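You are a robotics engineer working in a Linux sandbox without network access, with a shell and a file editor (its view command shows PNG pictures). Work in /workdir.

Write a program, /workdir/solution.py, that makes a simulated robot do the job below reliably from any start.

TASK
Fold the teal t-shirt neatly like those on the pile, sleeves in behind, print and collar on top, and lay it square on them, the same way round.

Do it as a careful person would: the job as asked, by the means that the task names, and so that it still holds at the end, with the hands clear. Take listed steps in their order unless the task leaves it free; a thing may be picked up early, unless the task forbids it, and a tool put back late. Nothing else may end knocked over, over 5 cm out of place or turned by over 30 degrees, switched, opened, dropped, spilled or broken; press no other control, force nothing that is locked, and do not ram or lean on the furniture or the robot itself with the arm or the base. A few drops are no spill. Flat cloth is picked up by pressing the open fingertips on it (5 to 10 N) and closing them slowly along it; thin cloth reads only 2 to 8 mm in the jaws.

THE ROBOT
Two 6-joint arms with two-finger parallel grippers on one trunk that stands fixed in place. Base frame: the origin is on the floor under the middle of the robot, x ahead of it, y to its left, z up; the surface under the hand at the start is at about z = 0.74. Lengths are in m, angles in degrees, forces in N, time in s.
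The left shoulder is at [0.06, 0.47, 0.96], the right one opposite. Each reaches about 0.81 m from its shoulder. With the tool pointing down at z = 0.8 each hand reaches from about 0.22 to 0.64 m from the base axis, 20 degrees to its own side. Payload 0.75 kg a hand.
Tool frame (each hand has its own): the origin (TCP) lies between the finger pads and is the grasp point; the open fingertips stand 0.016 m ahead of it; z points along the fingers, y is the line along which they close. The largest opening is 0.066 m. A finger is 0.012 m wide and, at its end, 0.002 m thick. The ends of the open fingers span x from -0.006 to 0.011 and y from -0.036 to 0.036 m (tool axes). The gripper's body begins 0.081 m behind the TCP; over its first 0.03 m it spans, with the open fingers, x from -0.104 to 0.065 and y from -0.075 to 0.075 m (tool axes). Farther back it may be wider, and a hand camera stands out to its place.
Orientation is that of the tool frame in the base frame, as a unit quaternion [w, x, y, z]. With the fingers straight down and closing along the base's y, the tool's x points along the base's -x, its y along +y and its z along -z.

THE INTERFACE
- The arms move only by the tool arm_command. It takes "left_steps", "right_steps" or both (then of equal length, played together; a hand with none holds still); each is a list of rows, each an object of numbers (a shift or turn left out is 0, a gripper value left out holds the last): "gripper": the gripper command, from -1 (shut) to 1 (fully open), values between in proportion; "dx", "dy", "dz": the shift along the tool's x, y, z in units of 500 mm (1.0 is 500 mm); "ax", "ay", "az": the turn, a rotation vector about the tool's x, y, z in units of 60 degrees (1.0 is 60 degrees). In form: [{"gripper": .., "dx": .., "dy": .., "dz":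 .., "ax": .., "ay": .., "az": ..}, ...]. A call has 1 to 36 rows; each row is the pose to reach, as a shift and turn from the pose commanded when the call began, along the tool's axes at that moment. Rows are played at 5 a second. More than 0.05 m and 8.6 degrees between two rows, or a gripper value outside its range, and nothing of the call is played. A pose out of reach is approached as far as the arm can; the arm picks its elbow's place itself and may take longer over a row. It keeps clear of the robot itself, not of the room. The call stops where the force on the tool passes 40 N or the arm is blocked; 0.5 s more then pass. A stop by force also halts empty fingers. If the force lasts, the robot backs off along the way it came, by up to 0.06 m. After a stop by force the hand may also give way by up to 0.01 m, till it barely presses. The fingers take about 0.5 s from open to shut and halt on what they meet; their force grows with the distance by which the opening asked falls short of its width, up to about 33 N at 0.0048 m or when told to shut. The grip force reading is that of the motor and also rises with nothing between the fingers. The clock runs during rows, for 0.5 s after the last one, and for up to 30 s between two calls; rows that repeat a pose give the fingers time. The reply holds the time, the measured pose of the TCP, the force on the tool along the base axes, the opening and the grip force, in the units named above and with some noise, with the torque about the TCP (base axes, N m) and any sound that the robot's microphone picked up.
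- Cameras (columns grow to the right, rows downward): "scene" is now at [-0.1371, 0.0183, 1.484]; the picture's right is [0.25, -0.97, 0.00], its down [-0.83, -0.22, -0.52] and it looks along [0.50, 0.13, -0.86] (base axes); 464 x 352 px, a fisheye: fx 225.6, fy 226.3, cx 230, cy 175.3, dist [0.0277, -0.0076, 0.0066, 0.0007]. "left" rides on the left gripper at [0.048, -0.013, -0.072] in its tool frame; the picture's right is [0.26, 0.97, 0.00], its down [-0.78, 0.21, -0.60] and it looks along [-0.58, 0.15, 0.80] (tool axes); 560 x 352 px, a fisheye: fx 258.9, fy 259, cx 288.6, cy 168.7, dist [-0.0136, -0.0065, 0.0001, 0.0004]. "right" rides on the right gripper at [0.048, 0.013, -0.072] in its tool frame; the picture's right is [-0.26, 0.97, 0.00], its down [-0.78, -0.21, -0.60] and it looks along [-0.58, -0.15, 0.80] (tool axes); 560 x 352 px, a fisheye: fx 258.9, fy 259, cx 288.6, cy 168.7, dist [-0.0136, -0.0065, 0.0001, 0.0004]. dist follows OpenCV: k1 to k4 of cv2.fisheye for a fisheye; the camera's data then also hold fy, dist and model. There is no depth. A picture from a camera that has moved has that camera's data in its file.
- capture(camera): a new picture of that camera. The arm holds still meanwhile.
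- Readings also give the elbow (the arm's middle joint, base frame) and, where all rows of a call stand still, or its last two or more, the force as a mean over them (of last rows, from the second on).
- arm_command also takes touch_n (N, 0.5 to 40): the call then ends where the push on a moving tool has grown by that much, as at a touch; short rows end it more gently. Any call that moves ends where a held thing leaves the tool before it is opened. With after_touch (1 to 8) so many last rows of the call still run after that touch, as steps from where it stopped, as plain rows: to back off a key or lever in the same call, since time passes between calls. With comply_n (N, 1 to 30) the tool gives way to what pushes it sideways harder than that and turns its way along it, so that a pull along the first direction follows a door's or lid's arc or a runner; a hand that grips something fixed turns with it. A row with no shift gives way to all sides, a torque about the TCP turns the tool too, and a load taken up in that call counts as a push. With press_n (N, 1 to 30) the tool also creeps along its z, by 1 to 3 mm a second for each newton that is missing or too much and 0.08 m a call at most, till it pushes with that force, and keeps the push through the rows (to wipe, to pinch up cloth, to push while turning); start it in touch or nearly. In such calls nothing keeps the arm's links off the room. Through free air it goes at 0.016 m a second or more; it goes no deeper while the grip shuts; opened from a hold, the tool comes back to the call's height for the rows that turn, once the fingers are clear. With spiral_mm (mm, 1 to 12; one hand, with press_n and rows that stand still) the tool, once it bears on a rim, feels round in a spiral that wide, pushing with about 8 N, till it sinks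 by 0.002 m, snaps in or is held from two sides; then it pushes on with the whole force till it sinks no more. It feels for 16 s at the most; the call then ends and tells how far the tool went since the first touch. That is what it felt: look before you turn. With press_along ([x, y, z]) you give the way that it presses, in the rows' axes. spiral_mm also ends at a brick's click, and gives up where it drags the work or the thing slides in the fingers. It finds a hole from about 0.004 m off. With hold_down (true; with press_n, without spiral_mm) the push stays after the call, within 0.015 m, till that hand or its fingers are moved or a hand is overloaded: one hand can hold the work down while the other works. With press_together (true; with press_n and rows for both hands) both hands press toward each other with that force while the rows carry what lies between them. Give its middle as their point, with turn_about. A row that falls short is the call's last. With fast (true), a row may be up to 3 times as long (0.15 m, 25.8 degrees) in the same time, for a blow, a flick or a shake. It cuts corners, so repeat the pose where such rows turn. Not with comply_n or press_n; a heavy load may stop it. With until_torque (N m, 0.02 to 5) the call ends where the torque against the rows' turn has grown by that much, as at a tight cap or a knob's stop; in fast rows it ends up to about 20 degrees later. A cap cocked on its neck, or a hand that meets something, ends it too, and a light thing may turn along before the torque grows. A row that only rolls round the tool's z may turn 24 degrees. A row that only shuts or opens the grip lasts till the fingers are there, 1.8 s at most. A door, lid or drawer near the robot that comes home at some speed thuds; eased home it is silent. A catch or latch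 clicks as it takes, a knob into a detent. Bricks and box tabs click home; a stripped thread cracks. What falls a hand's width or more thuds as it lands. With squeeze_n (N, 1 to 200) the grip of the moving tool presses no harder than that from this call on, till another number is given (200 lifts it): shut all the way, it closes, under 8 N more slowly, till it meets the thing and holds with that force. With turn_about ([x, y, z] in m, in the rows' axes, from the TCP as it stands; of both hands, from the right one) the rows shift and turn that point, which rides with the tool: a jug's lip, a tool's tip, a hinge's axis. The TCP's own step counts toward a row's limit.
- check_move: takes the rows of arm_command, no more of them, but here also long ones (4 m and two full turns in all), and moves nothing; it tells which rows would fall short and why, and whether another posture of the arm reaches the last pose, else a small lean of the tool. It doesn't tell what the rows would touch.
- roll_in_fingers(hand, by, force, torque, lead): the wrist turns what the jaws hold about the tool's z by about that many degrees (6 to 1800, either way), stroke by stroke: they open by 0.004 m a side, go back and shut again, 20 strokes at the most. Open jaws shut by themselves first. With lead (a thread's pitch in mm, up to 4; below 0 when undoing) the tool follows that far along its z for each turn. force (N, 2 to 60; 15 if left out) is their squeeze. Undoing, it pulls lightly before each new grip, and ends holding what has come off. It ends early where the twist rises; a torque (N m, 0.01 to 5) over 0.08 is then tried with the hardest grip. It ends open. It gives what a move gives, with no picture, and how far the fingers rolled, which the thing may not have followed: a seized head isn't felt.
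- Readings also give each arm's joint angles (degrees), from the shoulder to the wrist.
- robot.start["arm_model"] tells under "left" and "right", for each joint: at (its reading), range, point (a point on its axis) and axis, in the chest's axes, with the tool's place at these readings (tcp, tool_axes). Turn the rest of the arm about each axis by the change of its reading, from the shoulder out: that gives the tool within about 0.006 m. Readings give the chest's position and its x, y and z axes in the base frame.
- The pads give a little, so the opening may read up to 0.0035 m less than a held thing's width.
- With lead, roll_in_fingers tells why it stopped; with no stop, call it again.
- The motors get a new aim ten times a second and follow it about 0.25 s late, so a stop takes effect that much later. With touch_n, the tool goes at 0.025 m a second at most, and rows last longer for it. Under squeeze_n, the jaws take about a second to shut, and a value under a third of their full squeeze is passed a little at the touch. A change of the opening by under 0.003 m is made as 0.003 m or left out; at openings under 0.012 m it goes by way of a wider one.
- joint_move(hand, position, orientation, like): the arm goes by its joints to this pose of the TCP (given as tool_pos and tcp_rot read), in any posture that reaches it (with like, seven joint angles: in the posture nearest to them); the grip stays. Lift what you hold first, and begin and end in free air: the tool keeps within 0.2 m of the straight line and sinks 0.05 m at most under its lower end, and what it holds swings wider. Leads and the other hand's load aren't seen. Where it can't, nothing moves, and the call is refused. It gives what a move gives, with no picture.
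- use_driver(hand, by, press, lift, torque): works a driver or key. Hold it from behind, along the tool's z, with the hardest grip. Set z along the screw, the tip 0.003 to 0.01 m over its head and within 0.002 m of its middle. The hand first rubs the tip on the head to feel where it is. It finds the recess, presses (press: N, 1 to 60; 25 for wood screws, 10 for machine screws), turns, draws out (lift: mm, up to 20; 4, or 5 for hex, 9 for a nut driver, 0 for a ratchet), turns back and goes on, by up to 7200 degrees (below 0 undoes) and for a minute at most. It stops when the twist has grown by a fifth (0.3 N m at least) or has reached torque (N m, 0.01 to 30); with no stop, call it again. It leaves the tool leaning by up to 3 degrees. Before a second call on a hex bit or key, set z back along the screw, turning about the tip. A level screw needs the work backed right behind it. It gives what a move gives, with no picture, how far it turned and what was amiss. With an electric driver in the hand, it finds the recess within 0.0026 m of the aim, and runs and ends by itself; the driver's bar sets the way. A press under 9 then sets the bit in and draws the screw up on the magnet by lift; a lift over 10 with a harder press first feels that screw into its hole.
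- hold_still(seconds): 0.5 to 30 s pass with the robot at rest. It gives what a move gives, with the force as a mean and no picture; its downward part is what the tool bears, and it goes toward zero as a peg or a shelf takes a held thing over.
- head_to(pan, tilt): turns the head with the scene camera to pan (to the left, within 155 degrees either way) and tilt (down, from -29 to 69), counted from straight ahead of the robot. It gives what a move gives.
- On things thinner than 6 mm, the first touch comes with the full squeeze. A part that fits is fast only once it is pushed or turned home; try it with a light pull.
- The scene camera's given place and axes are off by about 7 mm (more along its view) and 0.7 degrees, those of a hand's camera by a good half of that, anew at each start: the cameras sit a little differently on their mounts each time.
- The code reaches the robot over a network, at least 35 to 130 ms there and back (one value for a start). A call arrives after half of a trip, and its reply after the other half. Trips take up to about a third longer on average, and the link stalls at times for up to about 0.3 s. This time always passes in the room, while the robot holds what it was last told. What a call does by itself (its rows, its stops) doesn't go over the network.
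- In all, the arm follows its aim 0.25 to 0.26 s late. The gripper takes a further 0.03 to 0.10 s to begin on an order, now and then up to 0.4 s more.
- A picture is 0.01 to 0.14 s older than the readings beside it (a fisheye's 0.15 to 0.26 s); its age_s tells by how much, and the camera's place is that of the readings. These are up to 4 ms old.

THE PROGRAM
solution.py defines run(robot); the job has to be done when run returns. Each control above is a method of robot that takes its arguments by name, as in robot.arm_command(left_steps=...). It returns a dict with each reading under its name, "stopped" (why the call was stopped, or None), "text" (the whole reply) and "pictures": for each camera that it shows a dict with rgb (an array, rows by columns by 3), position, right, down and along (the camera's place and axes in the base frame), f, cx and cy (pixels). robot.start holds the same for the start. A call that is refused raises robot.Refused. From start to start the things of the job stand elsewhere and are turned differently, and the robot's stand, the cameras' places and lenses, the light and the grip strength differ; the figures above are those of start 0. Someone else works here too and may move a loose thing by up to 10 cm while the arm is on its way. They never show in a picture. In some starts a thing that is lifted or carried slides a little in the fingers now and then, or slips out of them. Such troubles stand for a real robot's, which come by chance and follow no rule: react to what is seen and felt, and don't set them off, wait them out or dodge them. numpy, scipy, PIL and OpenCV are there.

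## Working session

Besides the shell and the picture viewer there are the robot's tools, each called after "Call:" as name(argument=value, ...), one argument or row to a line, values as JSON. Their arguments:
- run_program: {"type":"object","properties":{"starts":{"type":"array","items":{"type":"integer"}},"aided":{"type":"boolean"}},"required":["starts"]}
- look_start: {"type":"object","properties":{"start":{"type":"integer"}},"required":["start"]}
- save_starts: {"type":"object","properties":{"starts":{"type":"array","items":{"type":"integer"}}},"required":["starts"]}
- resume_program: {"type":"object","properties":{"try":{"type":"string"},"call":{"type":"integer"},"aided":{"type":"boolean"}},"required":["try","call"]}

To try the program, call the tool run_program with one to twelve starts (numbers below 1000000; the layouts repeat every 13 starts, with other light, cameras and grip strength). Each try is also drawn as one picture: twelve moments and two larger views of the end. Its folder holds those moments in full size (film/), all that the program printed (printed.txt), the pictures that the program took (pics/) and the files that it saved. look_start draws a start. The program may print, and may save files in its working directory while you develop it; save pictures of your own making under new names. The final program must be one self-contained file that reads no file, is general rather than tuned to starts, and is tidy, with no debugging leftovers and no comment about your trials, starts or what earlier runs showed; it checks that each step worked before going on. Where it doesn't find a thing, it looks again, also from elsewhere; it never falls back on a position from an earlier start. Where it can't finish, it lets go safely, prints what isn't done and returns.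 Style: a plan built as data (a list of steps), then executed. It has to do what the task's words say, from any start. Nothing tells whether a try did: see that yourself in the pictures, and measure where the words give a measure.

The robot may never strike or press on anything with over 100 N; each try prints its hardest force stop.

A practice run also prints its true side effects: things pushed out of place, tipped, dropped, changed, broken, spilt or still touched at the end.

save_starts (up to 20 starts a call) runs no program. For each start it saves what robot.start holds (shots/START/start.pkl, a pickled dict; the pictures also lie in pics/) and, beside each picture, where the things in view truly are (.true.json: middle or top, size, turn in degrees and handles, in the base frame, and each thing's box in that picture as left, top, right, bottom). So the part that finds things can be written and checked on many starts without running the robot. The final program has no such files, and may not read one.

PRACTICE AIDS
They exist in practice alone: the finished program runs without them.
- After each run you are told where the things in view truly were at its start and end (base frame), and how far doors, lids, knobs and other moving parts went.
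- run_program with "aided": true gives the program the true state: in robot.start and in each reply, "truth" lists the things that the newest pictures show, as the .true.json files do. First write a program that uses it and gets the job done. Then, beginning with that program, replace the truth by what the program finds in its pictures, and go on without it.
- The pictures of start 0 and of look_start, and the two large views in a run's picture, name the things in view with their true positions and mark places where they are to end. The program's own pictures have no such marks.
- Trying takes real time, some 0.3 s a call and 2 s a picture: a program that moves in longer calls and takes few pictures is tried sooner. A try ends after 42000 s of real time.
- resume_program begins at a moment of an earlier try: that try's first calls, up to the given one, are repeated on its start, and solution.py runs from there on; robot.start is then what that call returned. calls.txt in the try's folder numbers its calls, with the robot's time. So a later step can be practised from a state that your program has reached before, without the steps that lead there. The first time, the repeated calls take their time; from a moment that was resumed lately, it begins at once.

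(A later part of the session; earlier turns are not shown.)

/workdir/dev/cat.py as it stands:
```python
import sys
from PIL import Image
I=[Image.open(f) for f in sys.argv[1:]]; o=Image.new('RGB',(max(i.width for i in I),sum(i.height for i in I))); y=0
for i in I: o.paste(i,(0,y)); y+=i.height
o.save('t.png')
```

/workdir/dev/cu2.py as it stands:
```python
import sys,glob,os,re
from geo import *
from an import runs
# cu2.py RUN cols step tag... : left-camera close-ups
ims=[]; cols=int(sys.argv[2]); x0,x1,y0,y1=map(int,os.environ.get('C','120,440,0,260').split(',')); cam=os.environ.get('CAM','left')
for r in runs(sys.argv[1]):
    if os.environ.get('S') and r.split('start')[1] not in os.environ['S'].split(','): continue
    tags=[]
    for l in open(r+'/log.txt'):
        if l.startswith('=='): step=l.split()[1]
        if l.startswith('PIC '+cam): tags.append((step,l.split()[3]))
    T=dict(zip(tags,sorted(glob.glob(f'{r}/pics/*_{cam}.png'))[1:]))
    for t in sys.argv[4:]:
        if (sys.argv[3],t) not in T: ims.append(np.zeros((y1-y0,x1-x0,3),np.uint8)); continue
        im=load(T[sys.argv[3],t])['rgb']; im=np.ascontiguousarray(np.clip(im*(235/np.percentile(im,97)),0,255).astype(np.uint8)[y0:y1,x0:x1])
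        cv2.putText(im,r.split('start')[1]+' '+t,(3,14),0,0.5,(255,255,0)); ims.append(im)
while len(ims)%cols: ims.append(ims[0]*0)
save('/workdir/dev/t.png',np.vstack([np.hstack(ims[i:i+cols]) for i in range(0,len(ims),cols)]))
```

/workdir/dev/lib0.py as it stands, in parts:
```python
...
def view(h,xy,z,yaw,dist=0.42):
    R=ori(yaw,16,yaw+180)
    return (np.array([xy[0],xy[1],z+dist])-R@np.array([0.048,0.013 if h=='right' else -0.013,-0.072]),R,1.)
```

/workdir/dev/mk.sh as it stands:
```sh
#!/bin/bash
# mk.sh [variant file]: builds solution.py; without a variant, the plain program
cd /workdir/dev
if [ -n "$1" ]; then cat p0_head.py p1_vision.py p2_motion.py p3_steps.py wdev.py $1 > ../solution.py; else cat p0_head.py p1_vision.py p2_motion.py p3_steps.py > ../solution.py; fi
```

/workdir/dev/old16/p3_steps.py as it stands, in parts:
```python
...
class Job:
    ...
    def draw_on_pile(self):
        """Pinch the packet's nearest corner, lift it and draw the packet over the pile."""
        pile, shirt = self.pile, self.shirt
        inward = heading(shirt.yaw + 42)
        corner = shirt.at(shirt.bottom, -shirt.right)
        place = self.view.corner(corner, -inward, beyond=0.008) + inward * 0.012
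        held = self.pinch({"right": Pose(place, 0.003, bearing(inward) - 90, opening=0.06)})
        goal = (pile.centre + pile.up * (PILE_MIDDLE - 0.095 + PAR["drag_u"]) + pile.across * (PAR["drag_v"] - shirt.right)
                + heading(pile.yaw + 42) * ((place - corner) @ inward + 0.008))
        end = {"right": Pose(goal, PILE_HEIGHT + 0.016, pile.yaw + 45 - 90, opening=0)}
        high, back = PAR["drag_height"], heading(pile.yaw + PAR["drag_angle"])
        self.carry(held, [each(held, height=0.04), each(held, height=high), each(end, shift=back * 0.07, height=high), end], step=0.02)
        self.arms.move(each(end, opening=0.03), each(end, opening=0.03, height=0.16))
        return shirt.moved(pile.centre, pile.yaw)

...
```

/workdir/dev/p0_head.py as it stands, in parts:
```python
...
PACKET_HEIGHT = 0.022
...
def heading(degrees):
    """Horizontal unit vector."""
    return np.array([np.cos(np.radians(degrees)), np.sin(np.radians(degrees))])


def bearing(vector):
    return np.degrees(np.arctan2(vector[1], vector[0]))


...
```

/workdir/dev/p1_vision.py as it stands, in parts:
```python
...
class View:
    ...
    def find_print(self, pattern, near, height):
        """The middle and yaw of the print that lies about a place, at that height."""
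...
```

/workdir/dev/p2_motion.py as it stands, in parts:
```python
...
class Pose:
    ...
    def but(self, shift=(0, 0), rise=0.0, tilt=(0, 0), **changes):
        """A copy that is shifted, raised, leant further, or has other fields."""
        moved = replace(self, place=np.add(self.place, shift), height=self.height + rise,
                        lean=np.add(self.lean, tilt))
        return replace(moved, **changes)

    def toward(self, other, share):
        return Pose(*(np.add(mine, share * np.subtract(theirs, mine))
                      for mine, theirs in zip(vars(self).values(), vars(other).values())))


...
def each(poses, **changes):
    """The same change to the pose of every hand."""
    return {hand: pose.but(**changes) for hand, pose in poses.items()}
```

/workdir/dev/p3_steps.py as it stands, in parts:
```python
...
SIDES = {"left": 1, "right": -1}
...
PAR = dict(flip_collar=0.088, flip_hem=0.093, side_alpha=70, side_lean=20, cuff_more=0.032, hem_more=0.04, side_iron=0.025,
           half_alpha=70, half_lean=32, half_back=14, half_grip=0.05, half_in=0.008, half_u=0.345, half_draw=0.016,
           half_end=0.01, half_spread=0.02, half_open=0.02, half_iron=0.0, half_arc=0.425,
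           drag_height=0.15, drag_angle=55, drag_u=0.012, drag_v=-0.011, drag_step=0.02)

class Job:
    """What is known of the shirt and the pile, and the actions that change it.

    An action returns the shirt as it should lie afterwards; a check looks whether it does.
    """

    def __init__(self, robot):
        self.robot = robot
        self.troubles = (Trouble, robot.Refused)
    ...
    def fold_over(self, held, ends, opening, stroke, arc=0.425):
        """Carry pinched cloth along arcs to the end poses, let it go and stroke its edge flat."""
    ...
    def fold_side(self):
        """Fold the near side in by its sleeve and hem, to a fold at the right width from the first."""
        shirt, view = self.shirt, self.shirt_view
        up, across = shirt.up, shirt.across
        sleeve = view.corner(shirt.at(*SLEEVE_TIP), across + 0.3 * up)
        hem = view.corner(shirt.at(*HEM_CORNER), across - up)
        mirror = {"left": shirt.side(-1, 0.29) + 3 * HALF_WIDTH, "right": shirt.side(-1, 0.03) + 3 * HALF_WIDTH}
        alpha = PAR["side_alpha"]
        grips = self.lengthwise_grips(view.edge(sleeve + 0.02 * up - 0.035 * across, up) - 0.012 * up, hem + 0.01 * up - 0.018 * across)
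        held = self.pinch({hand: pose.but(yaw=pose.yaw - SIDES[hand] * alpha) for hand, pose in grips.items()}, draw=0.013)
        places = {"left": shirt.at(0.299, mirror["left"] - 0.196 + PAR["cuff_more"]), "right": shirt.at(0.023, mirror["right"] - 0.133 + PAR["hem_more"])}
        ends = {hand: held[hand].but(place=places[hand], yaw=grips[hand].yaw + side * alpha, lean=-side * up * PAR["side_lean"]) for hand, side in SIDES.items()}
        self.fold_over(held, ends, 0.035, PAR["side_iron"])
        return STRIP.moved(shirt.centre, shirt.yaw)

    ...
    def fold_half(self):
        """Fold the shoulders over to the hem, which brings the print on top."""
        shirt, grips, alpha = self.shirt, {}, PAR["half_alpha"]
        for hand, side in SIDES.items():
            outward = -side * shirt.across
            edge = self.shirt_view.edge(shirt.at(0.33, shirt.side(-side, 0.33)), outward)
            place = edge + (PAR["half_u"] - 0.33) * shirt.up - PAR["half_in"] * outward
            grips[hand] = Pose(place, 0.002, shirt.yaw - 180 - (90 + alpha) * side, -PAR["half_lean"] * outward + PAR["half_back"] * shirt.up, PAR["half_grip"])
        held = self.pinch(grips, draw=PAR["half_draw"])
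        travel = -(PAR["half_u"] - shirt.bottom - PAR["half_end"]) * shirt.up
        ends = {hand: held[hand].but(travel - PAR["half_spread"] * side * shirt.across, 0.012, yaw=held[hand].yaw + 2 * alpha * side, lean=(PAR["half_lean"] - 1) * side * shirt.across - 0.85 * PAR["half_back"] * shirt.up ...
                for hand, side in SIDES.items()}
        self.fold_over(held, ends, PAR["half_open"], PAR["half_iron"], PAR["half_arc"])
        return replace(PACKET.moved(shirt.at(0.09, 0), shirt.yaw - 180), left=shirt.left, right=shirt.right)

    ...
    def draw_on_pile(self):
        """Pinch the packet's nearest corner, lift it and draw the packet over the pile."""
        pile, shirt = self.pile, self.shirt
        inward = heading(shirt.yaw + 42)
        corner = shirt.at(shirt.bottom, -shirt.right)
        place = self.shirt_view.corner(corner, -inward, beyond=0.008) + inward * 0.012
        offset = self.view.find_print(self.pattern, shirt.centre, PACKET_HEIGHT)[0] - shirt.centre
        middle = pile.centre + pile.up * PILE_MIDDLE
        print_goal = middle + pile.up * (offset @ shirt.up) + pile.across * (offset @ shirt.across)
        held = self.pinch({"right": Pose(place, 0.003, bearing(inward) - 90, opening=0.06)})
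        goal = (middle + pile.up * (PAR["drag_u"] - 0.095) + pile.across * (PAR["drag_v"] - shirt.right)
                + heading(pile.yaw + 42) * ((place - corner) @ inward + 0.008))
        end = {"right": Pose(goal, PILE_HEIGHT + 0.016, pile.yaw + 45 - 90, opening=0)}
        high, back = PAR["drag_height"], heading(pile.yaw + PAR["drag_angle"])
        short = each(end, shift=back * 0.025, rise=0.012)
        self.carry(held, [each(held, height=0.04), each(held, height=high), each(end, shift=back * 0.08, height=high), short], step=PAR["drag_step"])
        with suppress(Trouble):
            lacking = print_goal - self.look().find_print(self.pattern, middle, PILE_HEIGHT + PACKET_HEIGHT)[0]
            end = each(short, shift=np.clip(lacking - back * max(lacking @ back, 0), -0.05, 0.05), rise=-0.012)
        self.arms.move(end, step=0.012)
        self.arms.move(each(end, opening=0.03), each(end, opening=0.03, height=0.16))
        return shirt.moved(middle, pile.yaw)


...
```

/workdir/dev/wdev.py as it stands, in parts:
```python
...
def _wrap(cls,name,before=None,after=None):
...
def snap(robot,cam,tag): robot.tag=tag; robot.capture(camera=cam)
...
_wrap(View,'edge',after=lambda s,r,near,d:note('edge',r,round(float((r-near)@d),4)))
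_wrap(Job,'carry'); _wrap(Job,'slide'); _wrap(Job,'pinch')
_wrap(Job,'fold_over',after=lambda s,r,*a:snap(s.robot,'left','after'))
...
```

```bash
cd /workdir/dev; sed -n '/def fold_over/,/def slide/p;/def fold_half/,/def bring_to_pile/p' old15/p3_steps.py | cut -c1-240; sed -n 12,14p old15/p3_steps.py; sed -n '/def fold_half/,/def bring_to_pile/p' old14/p3_steps.py | cut -c1-200; for r in 015_start80 015_start84 015_start89 015_start85 015_start90 017_start107 017_start114 017_start106 017_start112 017_start108 013_start56 013_start63; do echo $r $(awk '/== fold_half/{f=1} f&&/w=0.00/{print; exit}' ../runs/$r/log.txt | grep -o "w=[0-9.]*"); done
```

```text
    def fold_over(self, held, ends, opening, stroke):
        """Carry pinched cloth along arcs to the end poses, let it go and stroke its edge flat."""
        def at(angle):
            return {hand: pose.toward(ends[hand], (1 - np.cos(angle)) / 2).but(
                        rise=0.003 + 0.425 * np.sin(angle) * np.linalg.norm(ends[hand].place - pose.place))
                    for hand, pose in held.items()}

        self.carry(held, list(map(at, np.linspace(0, np.pi, 11)[1:])), step=0.03)
        opened = each(at(np.pi), opening=opening)
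        stroked = {hand: pose.but(shift=stroke * heading(pose.yaw + 90 * SIDES[hand])) for hand, pose in opened.items()}
        self.arms.move(opened, stroked, each(stroked, rise=0.06), step=0.02)

    def slide(self, way, holds, opening=0.04):
    def fold_half(self):
        """Fold the shoulders over to the hem, which brings the print on top."""
        shirt, grips, alpha = self.shirt, {}, PAR["half_alpha"]
        for hand, side in SIDES.items():
            outward = -side * shirt.across
            edge = self.view.edge(shirt.at(0.33, shirt.side(-side, 0.33)), outward)
            place = edge + (PAR["half_u"] - 0.33) * shirt.up - PAR["half_in"] * outward
            grips[hand] = Pose(place, 0.002, shirt.yaw - 180 - (90 + alpha) * side, -PAR["half_lean"] * outward + PAR["half_back"] * shirt.up, PAR["half_grip"])
        held = self.pinch(grips, draw=PAR["half_draw"])
        travel = -(PAR["half_u"] - shirt.bottom - PAR["half_end"]) * shirt.up
        ends = {hand: held[hand].but(travel - 0.003 * side * shirt.across, PAR["half_rise"], yaw=held[hand].yaw + 2 * alpha * side, lean=35 * side * shirt.across - 6 * shirt.up)
                for hand, side in SIDES.items()}
        self.fold_over(held, ends, PAR["half_open"], PAR["half_iron"])
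        return replace(PACKET.moved(shirt.at(0.12, 0), shirt.yaw - 180), left=shirt.left, right=shirt.right)

    def bring_to_pile(self):
PAR = dict(side_alpha=0, side_lean=0, side_more=0.016, side_iron=0.025,
           half_alpha=70, half_lean=32, half_back=14, half_u=0.345, half_grip=0.05, half_in=0.008, half_draw=0.016, half_end=0.048, half_rise=0.012, half_open=0.035, half_iron=0.025,
           drag_height=0.155, overshoot=-0.008)
    def fold_half(self):
        """Fold the shoulders over to the hem, which brings the print on top."""
        shirt, grips, ends = self.shirt, {}, {}
        for hand, side in SIDES.items():
            outward = -side * shirt.across
            edge = self.view.edge(shirt.at(PAR["half_u"] - 0.015, shirt.side(-side, PAR["half_u"])), outward)
            place = edge + 0.015 * shirt.up - PAR["half_in"] * outward
            grips[hand] = Pose(place, 0.003, shirt.yaw - 180 - 90 * side, -35 * outward, PAR["half_grip"])
            ends[hand] = place + 0.003 * outward - (PAR["half_u"] - shirt.bottom - PAR["half_end"]) * shirt.up
        self.fold_over(self.pinch(grips), ends, PAR["half_rise"], PAR["half_open"], PAR["half_iron"])
        return replace(PACKET.moved(shirt.at(0.12, 0), shirt.yaw - 180), left=shirt.left, right=shirt.right)

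    def bring_to_pile(self):
015_start80 w=0.003 w=0.0037
015_start84 w=0.0028 w=0.0028
015_start89 w=0.0031 w=0.0055
015_start85 w=0.0013 w=0.0035
015_start90 w=0.0036 w=0.0042
017_start107 w=0.0025 w=0.0015
017_start114 w=0.0035 w=0.0029
017_start106 w=0.0042 w=0.0022
017_start112 w=0.0 w=0.0031
017_start108 w=0.0034 w=0.0041
013_start56 w=0.0035 w=0.0053
013_start63 w=0.004 w=0.0041
```

```bash
cd /workdir/dev; S=107,114,112 C=130,430,20,240 python3 cu2.py 017 5 fold_half pressed shut held opened after; cp t.png t2.png; S=80,84,89,85,90 H=0.15 RES=0.001 python3 pk.py 015 5 fold_half:held:fold_half; python3 cat.py t2.png t.png
```

```text
(no output)
```

View /workdir/dev/t.png

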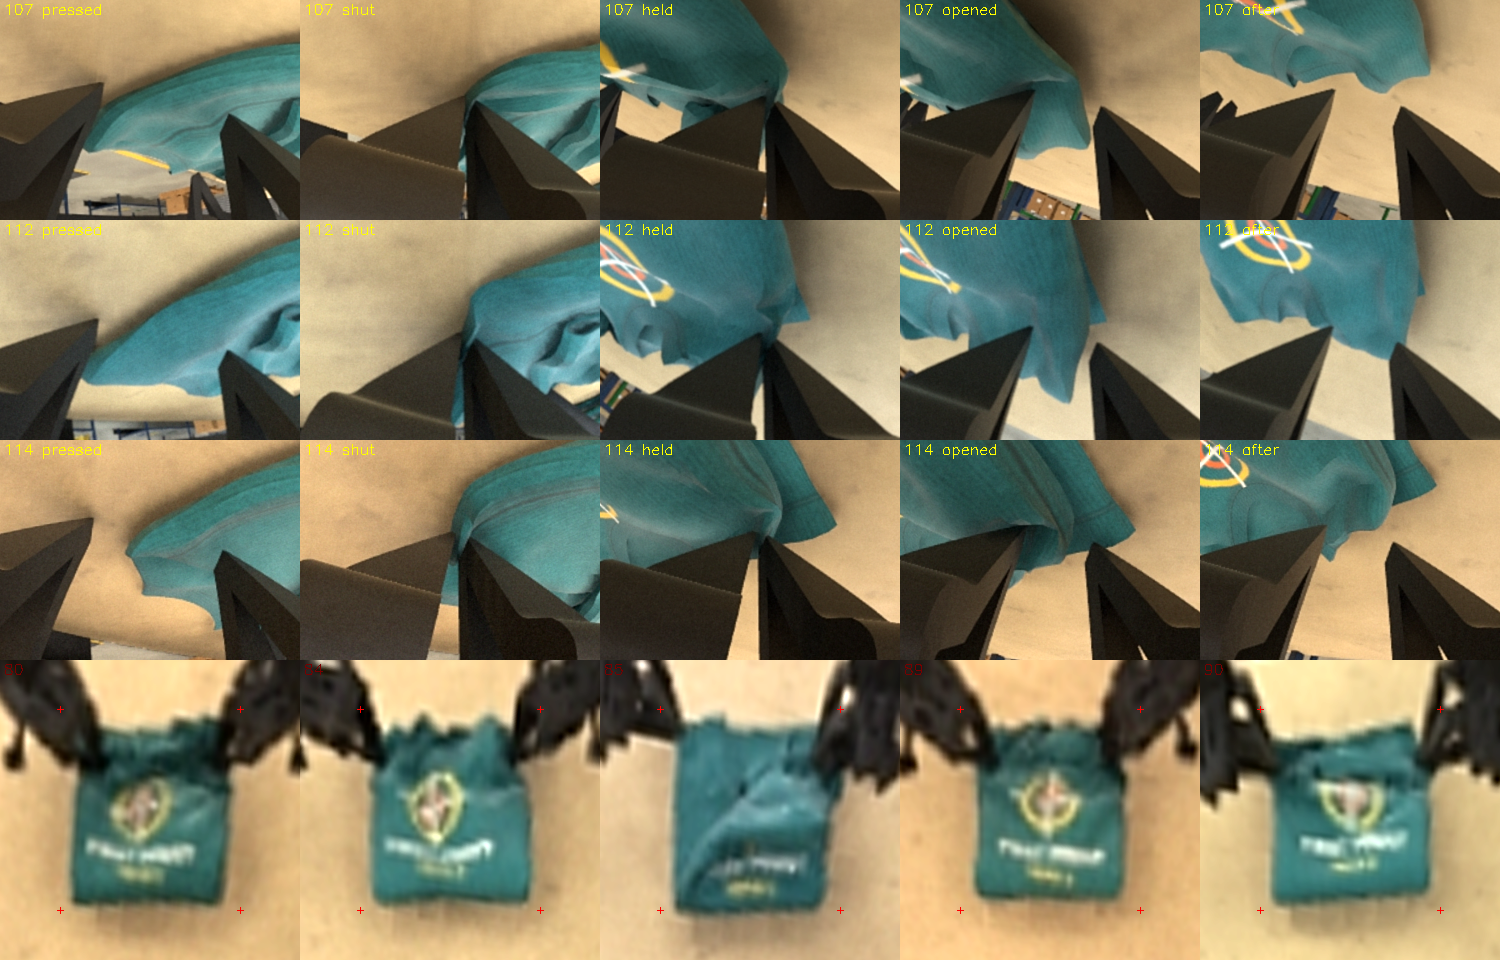

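```bash
cd /workdir/dev; python3 - <<'E'
s=open('p3_steps.py').read()
def rep(a,b):
    global s
    assert s.count(a)==1,(s.count(a),a)
    s=s.replace(a,b)
rep(s[s.index('PAR = dict('):s.index('class Job:')],'''PAR = dict(flip_collar=0.090, flip_hem=0.093, side_alpha=70, side_lean=20, cuff_u=0.312, cuff_more=0.034, hem_more=0.04, side_iron=0.025,
           half_alpha=45, half_alpha2=45, half_lean=30, half_back=0, half_grip=0.05, half_in=0.012, half_u=0.352, half_draw=0.01,
           half_end=0.015, half_spread=0.003, half_open=0.035, half_iron=0.025, half_arc=0.425, half_lean2=35, half_back2=6, mid_lean=0, mid_in=0,
           drag_height=0.15, drag_angle=55, drag_u=0.012, drag_v=-0.011, drag_step=0.03)


''')
rep("shirt.at(0.299, mirror",'shirt.at(PAR["cuff_u"], mirror')
rep(s[s.index("    def fold_over("):s.index("        self.carry(held, list(map(at")],'''    def fold_over(self, held, ends, opening, stroke, arc=0.425, mid_lean=0, mid_in=0):
        """Carry pinched cloth along arcs to the end poses, let it go and stroke its edge flat."""
        inward = heading(bearing(held["right"].place - held["left"].place))

        def at(angle):
            bump = abs(np.sin(angle)) ** (1.5 if angle < np.pi / 2 else 0.8)
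            return {hand: pose.toward(ends[hand], (1 - np.cos(angle)) / 2).but(
                        inward * SIDES[hand] * bump * mid_in,
                        0.003 + arc * np.sin(angle) * np.linalg.norm(ends[hand].place - pose.place),
                        inward * SIDES[hand] * bump * mid_lean)
                    for hand, pose in held.items()}

''')
rep("yaw=held[hand].yaw + 2 * alpha * side, lean=(PAR[\"half_lean\"] - 1) * side * shirt.across - 0.85 * PAR[\"half_back\"] * shirt.up)",
    "yaw=held[hand].yaw + (alpha + PAR[\"half_alpha2\"]) * side, lean=PAR[\"half_lean2\"] * side * shirt.across - PAR[\"half_back2\"] * shirt.up)")
rep('PAR["half_arc"])','PAR["half_arc"], PAR["mid_lean"], PAR["mid_in"])')
rep('''        offset = self.view.find_print(self.pattern, shirt.centre, PACKET_HEIGHT)[0] - shirt.centre
''','')
rep("print_goal = middle + pile.up * (offset @ shirt.up) + pile.across * (offset @ shirt.across)","print_goal = middle - 0.02 * pile.up - 0.005 * pile.across")
rep("each(end, shift=back * 0.025, rise=0.012)","each(end, shift=back * 0.015, rise=0.012)")
rep("each(end, shift=back * 0.08, height=high)","each(end, shift=back * 0.07, height=high)")
open('p3_steps.py','w').write(s)
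s=open('wdev.py').read()
rep("_wrap(Job,'carry');","""_carry=Job.carry
def carry(s,held,stages,step):
    if STEP[0]!='fold_half': return _carry(s,held,stages,step)
    _carry(s,held,stages[:7],step); snap(s.robot,'left','mid'); snap(s.robot,'right','mid'); _carry(s,held,stages[7:],step)
Job.carry=carry
_wrap(Job,'carry');""")
open('wdev.py','w').write(s)
E
cat > v18.py <<'E'
def variant(k):
    k=min(k,8) if k<10 else k-1
    B=dict(half_lean=21,half_back=-21,half_u=0.35,half_in=0.016,half_grip=0.045,half_draw=0.006,half_spread=0.012,half_open=0.025,half_iron=0.01,half_alpha2=60,half_back2=10)
    PAR.update([dict(),
                B,
                dict(half_alpha=50,half_alpha2=60,half_back2=10,half_lean=24,half_back=-8,half_u=0.348,half_in=0.016,half_grip=0.055,half_spread=0.012,half_open=0.025,half_iron=0.01,mid_lean=25,mid_in=0.02),
                dict(half_alpha=25,half_alpha2=80,half_back2=12,half_back=-8,half_u=0.355,half_in=0.018,half_grip=0.045,half_draw=0.004,half_spread=0.008,half_open=0.03,half_iron=0.015),
                dict(half_alpha=70,half_alpha2=70,half_lean=32,half_back=14,half_back2=12,half_u=0.345,half_in=0.012,half_draw=0.012,half_spread=0.014,half_open=0.02,half_iron=0,half_arc=0.38,mid_lean=35,mid_in=0.028),
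                dict(B,mid_lean=30,mid_in=0.015,half_arc=0.36)][k%6])
E
./mk.sh v18.py; python3 mock2.py 0 1 2 3 4 5 2>&1 | sort -u | cut -c1-200 | head -20
```

```text
0 time 118; 1 time 113; 2 time 112; 3 left ('limit', array([0.267, 0.068, 0.762]), array([-60.,  29., 120., -90.,   7., 141.])) ['press:623', 'pinch:640', 'fold_half:780', 'carry_out:520']
3 left ('limit', array([0.267, 0.067, 0.749]), array([ -60.,   32.,  120., -105.,    7.,  156.])) ['pinch:642', 'fold_half:780', 'carry_out:520']
3 time 110; 4 right ('limit', array([ 0.614, -0.079,  0.755]), array([ 28.,  68.,  42.,  36.,  46., -14.])) ['carry:657', 'carry:918', 'fold_over:676', 'fold_half:784', 'carry_out:520']
4 time 112; 5 left ('limit', array([0.37 , 0.063, 0.853]), array([ -45.,   24.,  118., -126.,   23.,  176.])) ['carry:657', 'carry:918', 'fold_over:676', 'fold_half:784', 'carry_out:520']
5 right ('limit', array([ 0.359, -0.068,  0.847]), array([  46.,   24.,  119.,  120.,   23., -177.])) ['carry:657', 'carry:918', 'fold_over:676', 'fold_half:784', 'carry_out:520']
5 time 116; 
```

```bash
cd /workdir; ls; ls dev; cat dev/mk.sh; cat dev/v18.py
```

```text
dev
pics
runs
shots
solution.py
start0
all.png
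an.py
cat.py
cl.py
cu.py
cu2.py
e1.py
e2.py
e3.py
e4.py
e5.py
e6.py
e7.py
fin.py
fin2.py
geo.py
hw.py
lib0.py
log.txt
mk.sh
mock.py
mock2.py
multi.py
old12
old14
old15
old16
p0_head.py
p1_vision.py
p2_motion.py
p3_old_tuck.py
p3_steps.py
pe.py
pf.py
pk.py
reach.py
sc.py
sc2.py
sheet.py
sl.py
st.py
sv.py
t.png
t2.png
t3.png
t4.png
t5.png
tc.py
tcol.py
tf.py
tm.py
tm2.py
tops.py
tp.py
tp2.py
tq.py
tv1.py
tv2.py
v10.py
v13.py
v14.py
v15.py
v16.py
v17.py
v18.py
w10.py
w9.py
wbase.py
wd.py
wdev.py
x1.py
#!/bin/bash
# mk.sh [variant file]: builds solution.py; without a variant, the plain program
cd /workdir/dev
if [ -n "$1" ]; then cat p0_head.py p1_vision.py p2_motion.py p3_steps.py wdev.py $1 > ../solution.py; else cat p0_head.py p1_vision.py p2_motion.py p3_steps.py > ../solution.py; fi
def variant(k):
    k=min(k,8) if k<10 else k-1
    B=dict(half_lean=21,half_back=-21,half_u=0.35,half_in=0.016,half_grip=0.045,half_draw=0.006,half_spread=0.012,half_open=0.025,half_iron=0.01,half_alpha2=60,half_back2=10)
    PAR.update([dict(),
                B,
                dict(half_alpha=50,half_alpha2=60,half_back2=10,half_lean=24,half_back=-8,half_u=0.348,half_in=0.016,half_grip=0.055,half_spread=0.012,half_open=0.025,half_iron=0.01,mid_lean=25,mid_in=0.02),
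                dict(half_alpha=25,half_alpha2=80,half_back2=12,half_back=-8,half_u=0.355,half_in=0.018,half_grip=0.045,half_draw=0.004,half_spread=0.008,half_open=0.03,half_iron=0.015),
                dict(half_alpha=70,half_alpha2=70,half_lean=32,half_back=14,half_back2=12,half_u=0.345,half_in=0.012,half_draw=0.012,half_spread=0.014,half_open=0.02,half_iron=0,half_arc=0.38,mid_lean=35,mid_in=0.028),
                dict(B,mid_lean=30,mid_in=0.015,half_arc=0.36)][k%6])
```

```bash
cd /workdir/dev; cat p0_head.py p1_vision.py
```

```text
"""Fold a flat t-shirt, sleeves behind and print on top, and lay it square on the pile.

The shirt is slid sideways and laid over on its print, which folds the first side in. The second
side and then the upper half are folded over, so that print and collar come on top again, and
the packet is drawn by one corner up on to the pile. The head's camera checks every step.

Shirt coordinates: u runs from the hem to the collar, v to the left of that; metres, degrees.
"""
from contextlib import suppress
from copy import copy
from dataclasses import dataclass, replace
from typing import Callable

import cv2
import numpy as np
from scipy.ndimage import binary_fill_holes
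from scipy.optimize import least_squares
from scipy.spatial.transform import Rotation

TABLE_Z = 0.742
PILE_HEIGHT = 0.059
PACKET_HEIGHT = 0.022
SHIRT_LENGTH = 0.385
SHIRT_LEFT_HALF = ((0.0, 0.151), (0.228, 0.151), (0.220, 0.188), (0.304, 0.233),
                   (0.360, 0.120), (0.379, 0.070), (0.393, 0.050), (0.385, 0.030))
HEM_CORNER, SLEEVE_TIP = SHIRT_LEFT_HALF[0], SHIRT_LEFT_HALF[3]
HALF_WIDTH = 0.086
PRINT_U = 0.275
PRINT_SIZE = 0.14


class Trouble(Exception):
    """A step did not go as planned."""


def heading(degrees):
    """Horizontal unit vector."""
    return np.array([np.cos(np.radians(degrees)), np.sin(np.radians(degrees))])


def bearing(vector):
    return np.degrees(np.arctan2(vector[1], vector[0]))


def wrap(degrees):
    return (degrees + 180) % 360 - 180


def turn(vector):
    """Rotation matrix of a rotation vector in degrees."""
    return Rotation.from_rotvec(vector, degrees=True).as_matrix()


def turn_vector(matrix):
    return Rotation.from_matrix(matrix).as_rotvec(degrees=True)


# ---------------------------------------------------------------- shapes

def clip_polygon(points, inside):
    """The part of a polygon where the linear function inside is positive."""
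    kept = []
    for a, b in zip(points, np.roll(points, -1, axis=0)):
        fa, fb = inside(a), inside(b)
        if fa >= 0:
            kept.append(a)
        if fa * fb < 0:
            kept.append(a + (b - a) * fa / (fa - fb))
    return np.array(kept)


def distance_to_outline(points, polygon):
    sides = np.roll(polygon, -1, axis=0) - polygon
    offsets = points[:, None] - polygon
    along = np.clip((offsets * sides).sum(2) / ((sides ** 2).sum(1) + 1e-12), 0, 1)
    return np.linalg.norm(offsets - along[..., None] * sides, axis=2).min(1)


@dataclass(frozen=True)
class Shirt:
    """A shirt on the table: its place, its folds (none by default) and its rim's heights.

    Each entry of free names fields that vary together when the shape is fitted to a picture;
    most_wrong is the area (m2) by which the cloth may differ from the shape.
    """
    x: float = 0.0
    y: float = 0.0
    yaw: float = 0.0
    left: float = 0.3
    right: float = 0.3
    left_flare: float = 0.0
    right_flare: float = 0.0
    length: float = SHIRT_LENGTH
    scale: float = 1.0
    heights: tuple = (0.002,)
    half_outline: tuple = SHIRT_LEFT_HALF
    free: tuple = ()
    most_wrong: float = 0.005

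    @property
    def centre(self):
        return np.array([self.x, self.y])

    @property
    def up(self):
        return heading(self.yaw)

    @property
    def across(self):
        return heading(self.yaw + 90)

    @property
    def bottom(self):
        return SHIRT_LENGTH - self.length

    def at(self, u, v):
        along = u - SHIRT_LENGTH + self.length / 2
        return self.centre + self.scale * (self.up * along + self.across * v)

    def side(self, sign, u):
        """v of the left (sign 1) or right (sign -1) fold at u."""
        width, flare = (self.left, self.left_flare) if sign > 0 else (self.right, self.right_flare)
        return sign * (width + flare * (u - SHIRT_LENGTH + self.length / 2))

    def moved(self, centre, yaw):
        return replace(self, x=centre[0], y=centre[1], yaw=yaw)

    def outline(self):
        points = np.array([*self.half_outline, *((u, -v) for u, v in self.half_outline[::-1])])
        points[points[:, 0] == 0, 0] = min(self.bottom, 0)
        points = clip_polygon(points, lambda p: self.side(1, p[0]) - p[1])
        points = clip_polygon(points, lambda p: p[1] - self.side(-1, p[0]))
        points = clip_polygon(points, lambda p: p[0] - self.bottom)
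        return np.array([self.at(u, v) for u, v in points])


FLAT = Shirt(most_wrong=0.012)
ONE_SIDE_IN = Shirt(right=HALF_WIDTH, heights=(0.005,), free=(("right",), ("right_flare",)))
STRIP = Shirt(left=HALF_WIDTH, right=HALF_WIDTH, heights=(0.008,),
              free=(("left", "right"), ("left_flare", "right_flare"), ("length",)))
PACKET = Shirt(left=HALF_WIDTH, right=HALF_WIDTH, length=0.185, heights=(0.006, 0.018),
               half_outline=((0.0, 0.15), (SHIRT_LENGTH, 0.15)), free=(("left", "right"), ("length",)))
PILE = Shirt(left=0.085, right=0.085, length=0.18, heights=(0.012, PILE_HEIGHT - 0.01))


# ---------------------------------------------------------------- seeing

MAP_ORIGIN = np.array([0.20, -0.74])
MAP_SIZE = (370, 620)
MAP_STEP = 0.002
LEAST_SEEN = 0.5
LEAST_LIKENESS = 0.4


class Camera:
    """The fisheye of one picture, with a correction (shift, turn) of its given pose."""

    def __init__(self, picture, correction):
        self.picture = picture
        self.position = np.array(picture["position"]) + correction[:3]
        axes = np.array([picture[name] for name in ("right", "down", "along")])
        self.axes = axes @ turn(correction[3:]).T

    def project(self, points):
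        x, y, z = np.moveaxis((points - self.position) @ self.axes.T, -1, 0)
        radius = np.hypot(x, y) + 1e-12
        angle = np.arctan2(radius, z)
        pic = self.picture
        scale = angle * np.polyval([*pic["dist"][::-1], 1], angle ** 2) / radius
        return np.stack([pic["cx"] + pic["f"] * scale * x, pic["cy"] + pic["fy"] * scale * y], -1)

    def sample(self, points):
        pixels = self.project(points).astype(np.float32)
        return cv2.remap(np.float32(self.picture["rgb"]), pixels, None, cv2.INTER_CUBIC)


def disc(radius):
    size = 2 * round(radius / MAP_STEP) + 1
    return cv2.getStructuringElement(cv2.MORPH_ELLIPSE, (size, size))


def grown(mask, radius):
    """A mask of the map grown by radius, or shrunk if that is negative."""
    operation = cv2.dilate if radius > 0 else cv2.erode
    return operation(np.uint8(mask), disc(abs(radius))) > 0


def large_parts(mask, area):
    _, labels, stats, _ = cv2.connectedComponentsWithStats(np.uint8(mask))
    return mask & (stats[labels, cv2.CC_STAT_AREA] * MAP_STEP ** 2 > area)


def map_points(mask):
    return MAP_ORIGIN + np.argwhere(mask)[:, ::-1] * MAP_STEP


class View:
    """A picture redrawn as a map of the table: where there is cloth, print and bare table."""

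    def __init__(self, camera):
        self.camera = camera
        x, y = np.meshgrid(*(MAP_ORIGIN[i] + MAP_STEP * np.arange(MAP_SIZE[i]) for i in (0, 1)))
        rgb = camera.sample(np.dstack([x, y, np.full_like(x, TABLE_Z)]))
        red, green, blue = np.moveaxis(rgb, -1, 0)
        tealish = (green > 1.4 * red + 8) & (abs(blue - green) < 0.3 * green)
        woody = (red > 1.1 * blue) & (green > np.percentile(green, 45))
        if min(tealish.sum(), woody.sum()) < 1000:
            raise Trouble("no teal cloth is in view")
        colours = np.array([np.median(rgb[tealish], axis=0), np.median(rgb[woody], axis=0)])
        teal, wood = np.moveaxis(rgb @ np.linalg.pinv(colours), -1, 0)
        plain = large_parts(grown(teal > np.maximum(3 * wood, 0.2), -0.002), 0.001)
        self.cloth = binary_fill_holes(grown(plain, 0.01) & (teal > np.maximum(wood, 0.2)))
        self.bare = large_parts((wood > np.maximum(teal, 0.4)) & ~self.cloth, 0.008)
        self.ink = np.clip(wood - 0.12, 0, 1) * ~grown(self.bare, 0.008)
        self.rim_mask = self.cloth & grown(~self.cloth, 0.002) & grown(self.bare, 0.006)

    @property
    def rim(self):
        return map_points(self.rim_mask)

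    def without(self, shirt, margin):
        """The same view with nothing seen at and about a shape."""
        view, keep = copy(self), ~grown(self.mask(shirt), margin)
        view.cloth, view.bare, view.rim_mask = self.cloth & keep, self.bare & keep, self.rim_mask & keep
        return view

    def on_map(self, points, height):
        """Where points at a height over the table appear on the map."""
        eye = self.camera.position
        return eye[:2] + (points - eye[:2]) * (eye[2] - TABLE_Z) / (eye[2] - TABLE_Z - height)

    def silhouette(self, shirt):
        outline = shirt.outline()
        levels = [self.on_map(outline, height) for height in shirt.heights]
        if len(levels) == 1:
            return levels[0]
        points = np.vstack(levels)
        return points[cv2.convexHull(np.float32(points), returnPoints=False)[:, 0]]

    def mask(self, shirt):
        corners = np.int32((self.silhouette(shirt) - MAP_ORIGIN) / MAP_STEP * 16)
        return cv2.fillPoly(np.zeros(MAP_SIZE[::-1], np.uint8), [corners], 1, shift=4) > 0

    def search(self, shirt, yaws):
        """The place and yaw at which the shape best covers cloth and leaves the table bare."""
        def coarse(image):
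            return cv2.resize(np.float32(image), None, fx=0.25, fy=0.25, interpolation=cv2.INTER_AREA)

        evidence = coarse(np.float32(self.cloth) - self.bare)
        middle = np.array(MAP_SIZE) // 8
        start = MAP_ORIGIN + middle * 4 * MAP_STEP
        found = []
        for yaw in yaws:
            inside = self.mask(shirt.moved(start, yaw))
            pattern = coarse(2.0 * inside - grown(inside, 0.03))
            score = cv2.filter2D(evidence, -1, pattern, anchor=tuple(middle.tolist()),
                                 borderType=cv2.BORDER_CONSTANT)
            _, best, _, place = cv2.minMaxLoc(score)
            found.append((best, shirt.moved(MAP_ORIGIN + np.array(place) * 4 * MAP_STEP, yaw)))
        return max(found, key=lambda item: item[0])[1]

    def refine(self, shirt):
        """Fit the shape to the cloth's rim."""
        groups = [("x",), ("y",), ("yaw",), *shirt.free]
        spread = np.array([0.05, 0.05, 20] + [0.2 if "flare" in g[0] else 0.03 for g in shirt.free])

        def varied(changes):
            values = {name: getattr(shirt, name) + change
                      for group, change in zip(groups, changes * spread) for name in group}
            return replace(shirt, **values)

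        rim, changes = self.rim, np.zeros(len(groups))
        for reach, softness in ((0.035, 0.008), (0.015, 0.003)):
            near = rim[distance_to_outline(rim, self.silhouette(varied(changes))) < reach][::2]
            changes = least_squares(
                lambda c: np.append(distance_to_outline(near, self.silhouette(varied(c))), 0.005 * c),
                changes, bounds=(-1, 1), loss="cauchy", f_scale=softness, xtol=1e-3, max_nfev=25).x
        return varied(changes)

    def misfit(self, shirt):
        """Share of the shape that is seen as cloth, and the area (m2) lacking or sticking out."""
        inside = self.mask(shirt)
        lacking = grown(inside, -0.012) & self.bare
        _, pieces = cv2.connectedComponents(np.uint8(self.cloth))
        joined = np.isin(pieces, pieces[inside]) & (pieces > 0)
        beyond = joined & ~grown(inside, 0.014)
        seen = (inside & self.cloth).sum() / max(inside.sum(), 1)
        return seen, (lacking.sum() + beyond.sum()) * MAP_STEP ** 2

    def fit(self, shirt, yaws):
        """The shape where it is seen; where its width is free, other widths are tried as well."""
        for change in (0, -0.02, 0.02) if shirt.free else (0,):
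            guess = replace(shirt, **{name: getattr(shirt, name) + change
                                      for group in shirt.free[:1] for name in group})
            found = self.refine(self.search(guess, yaws))
            seen, wrong = self.misfit(found)
            if seen > LEAST_SEEN and wrong < shirt.most_wrong:
                return found
        raise Trouble("the cloth is not seen in the shape that it should have")

    def corner(self, near, direction, beyond=0.04):
        """The point of the cloth's rim about a place that lies farthest in a direction."""
        offsets = self.rim - near
        points = self.rim[(np.linalg.norm(offsets, axis=1) < 0.04) & (offsets @ direction < beyond)]
        if len(points) < 10:
            return near
        reach = points @ direction
        return points[reach > reach.max() - 0.003].mean(0)

    def edge(self, near, direction):
        """The point of the cloth's rim that lies from a place in a direction, or just behind it."""
        offsets = self.rim - near
        ahead, aside = offsets @ direction, offsets @ heading(bearing(direction) + 90)
        close = (abs(ahead) < 0.03) & (abs(aside) < 0.008)
        return near + direction * (np.median(ahead[close]) if close.any() else 0)

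    def change_since(self, earlier):
        """The area (m2) that has turned from cloth to bare table, or back."""
        gone = grown(earlier.cloth, -0.008) & self.bare
        come = grown(earlier.bare, -0.008) & self.cloth
        return (gone | come).sum() * MAP_STEP ** 2

    def ink_patch(self, centre, yaw, height, size):
        """A square of the print's map at a height; rows run along the yaw, columns across it."""
        steps = np.arange(-size / 2, size / 2 + 1e-6, MAP_STEP)
        points = centre + steps[:, None, None] * heading(yaw) + steps[:, None] * heading(yaw + 90)
        cells = (self.on_map(points, height) - MAP_ORIGIN) / MAP_STEP
        return cv2.remap(np.float32(self.ink), np.float32(cells), None, cv2.INTER_LINEAR)

    def find_print(self, pattern, near, height):
        """The middle and yaw of the print that lies about a place, at that height."""
        def match(yaw):
            patch = self.ink_patch(near, yaw, height, PRINT_SIZE + 0.14)
            _, score, _, place = cv2.minMaxLoc(cv2.matchTemplate(patch, pattern, cv2.TM_CCOEFF_NORMED))
            across, up = np.array(place) * MAP_STEP - 0.07
            return score, yaw, near + up * heading(yaw) + across * heading(yaw + 90)

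        _, rough, _ = max(map(match, range(-180, 180, 8)))
        score, yaw, centre = max(map(match, range(rough - 7, rough + 8)))
        if score < LEAST_LIKENESS:
            raise Trouble("the print is not seen")
        return centre, yaw
```

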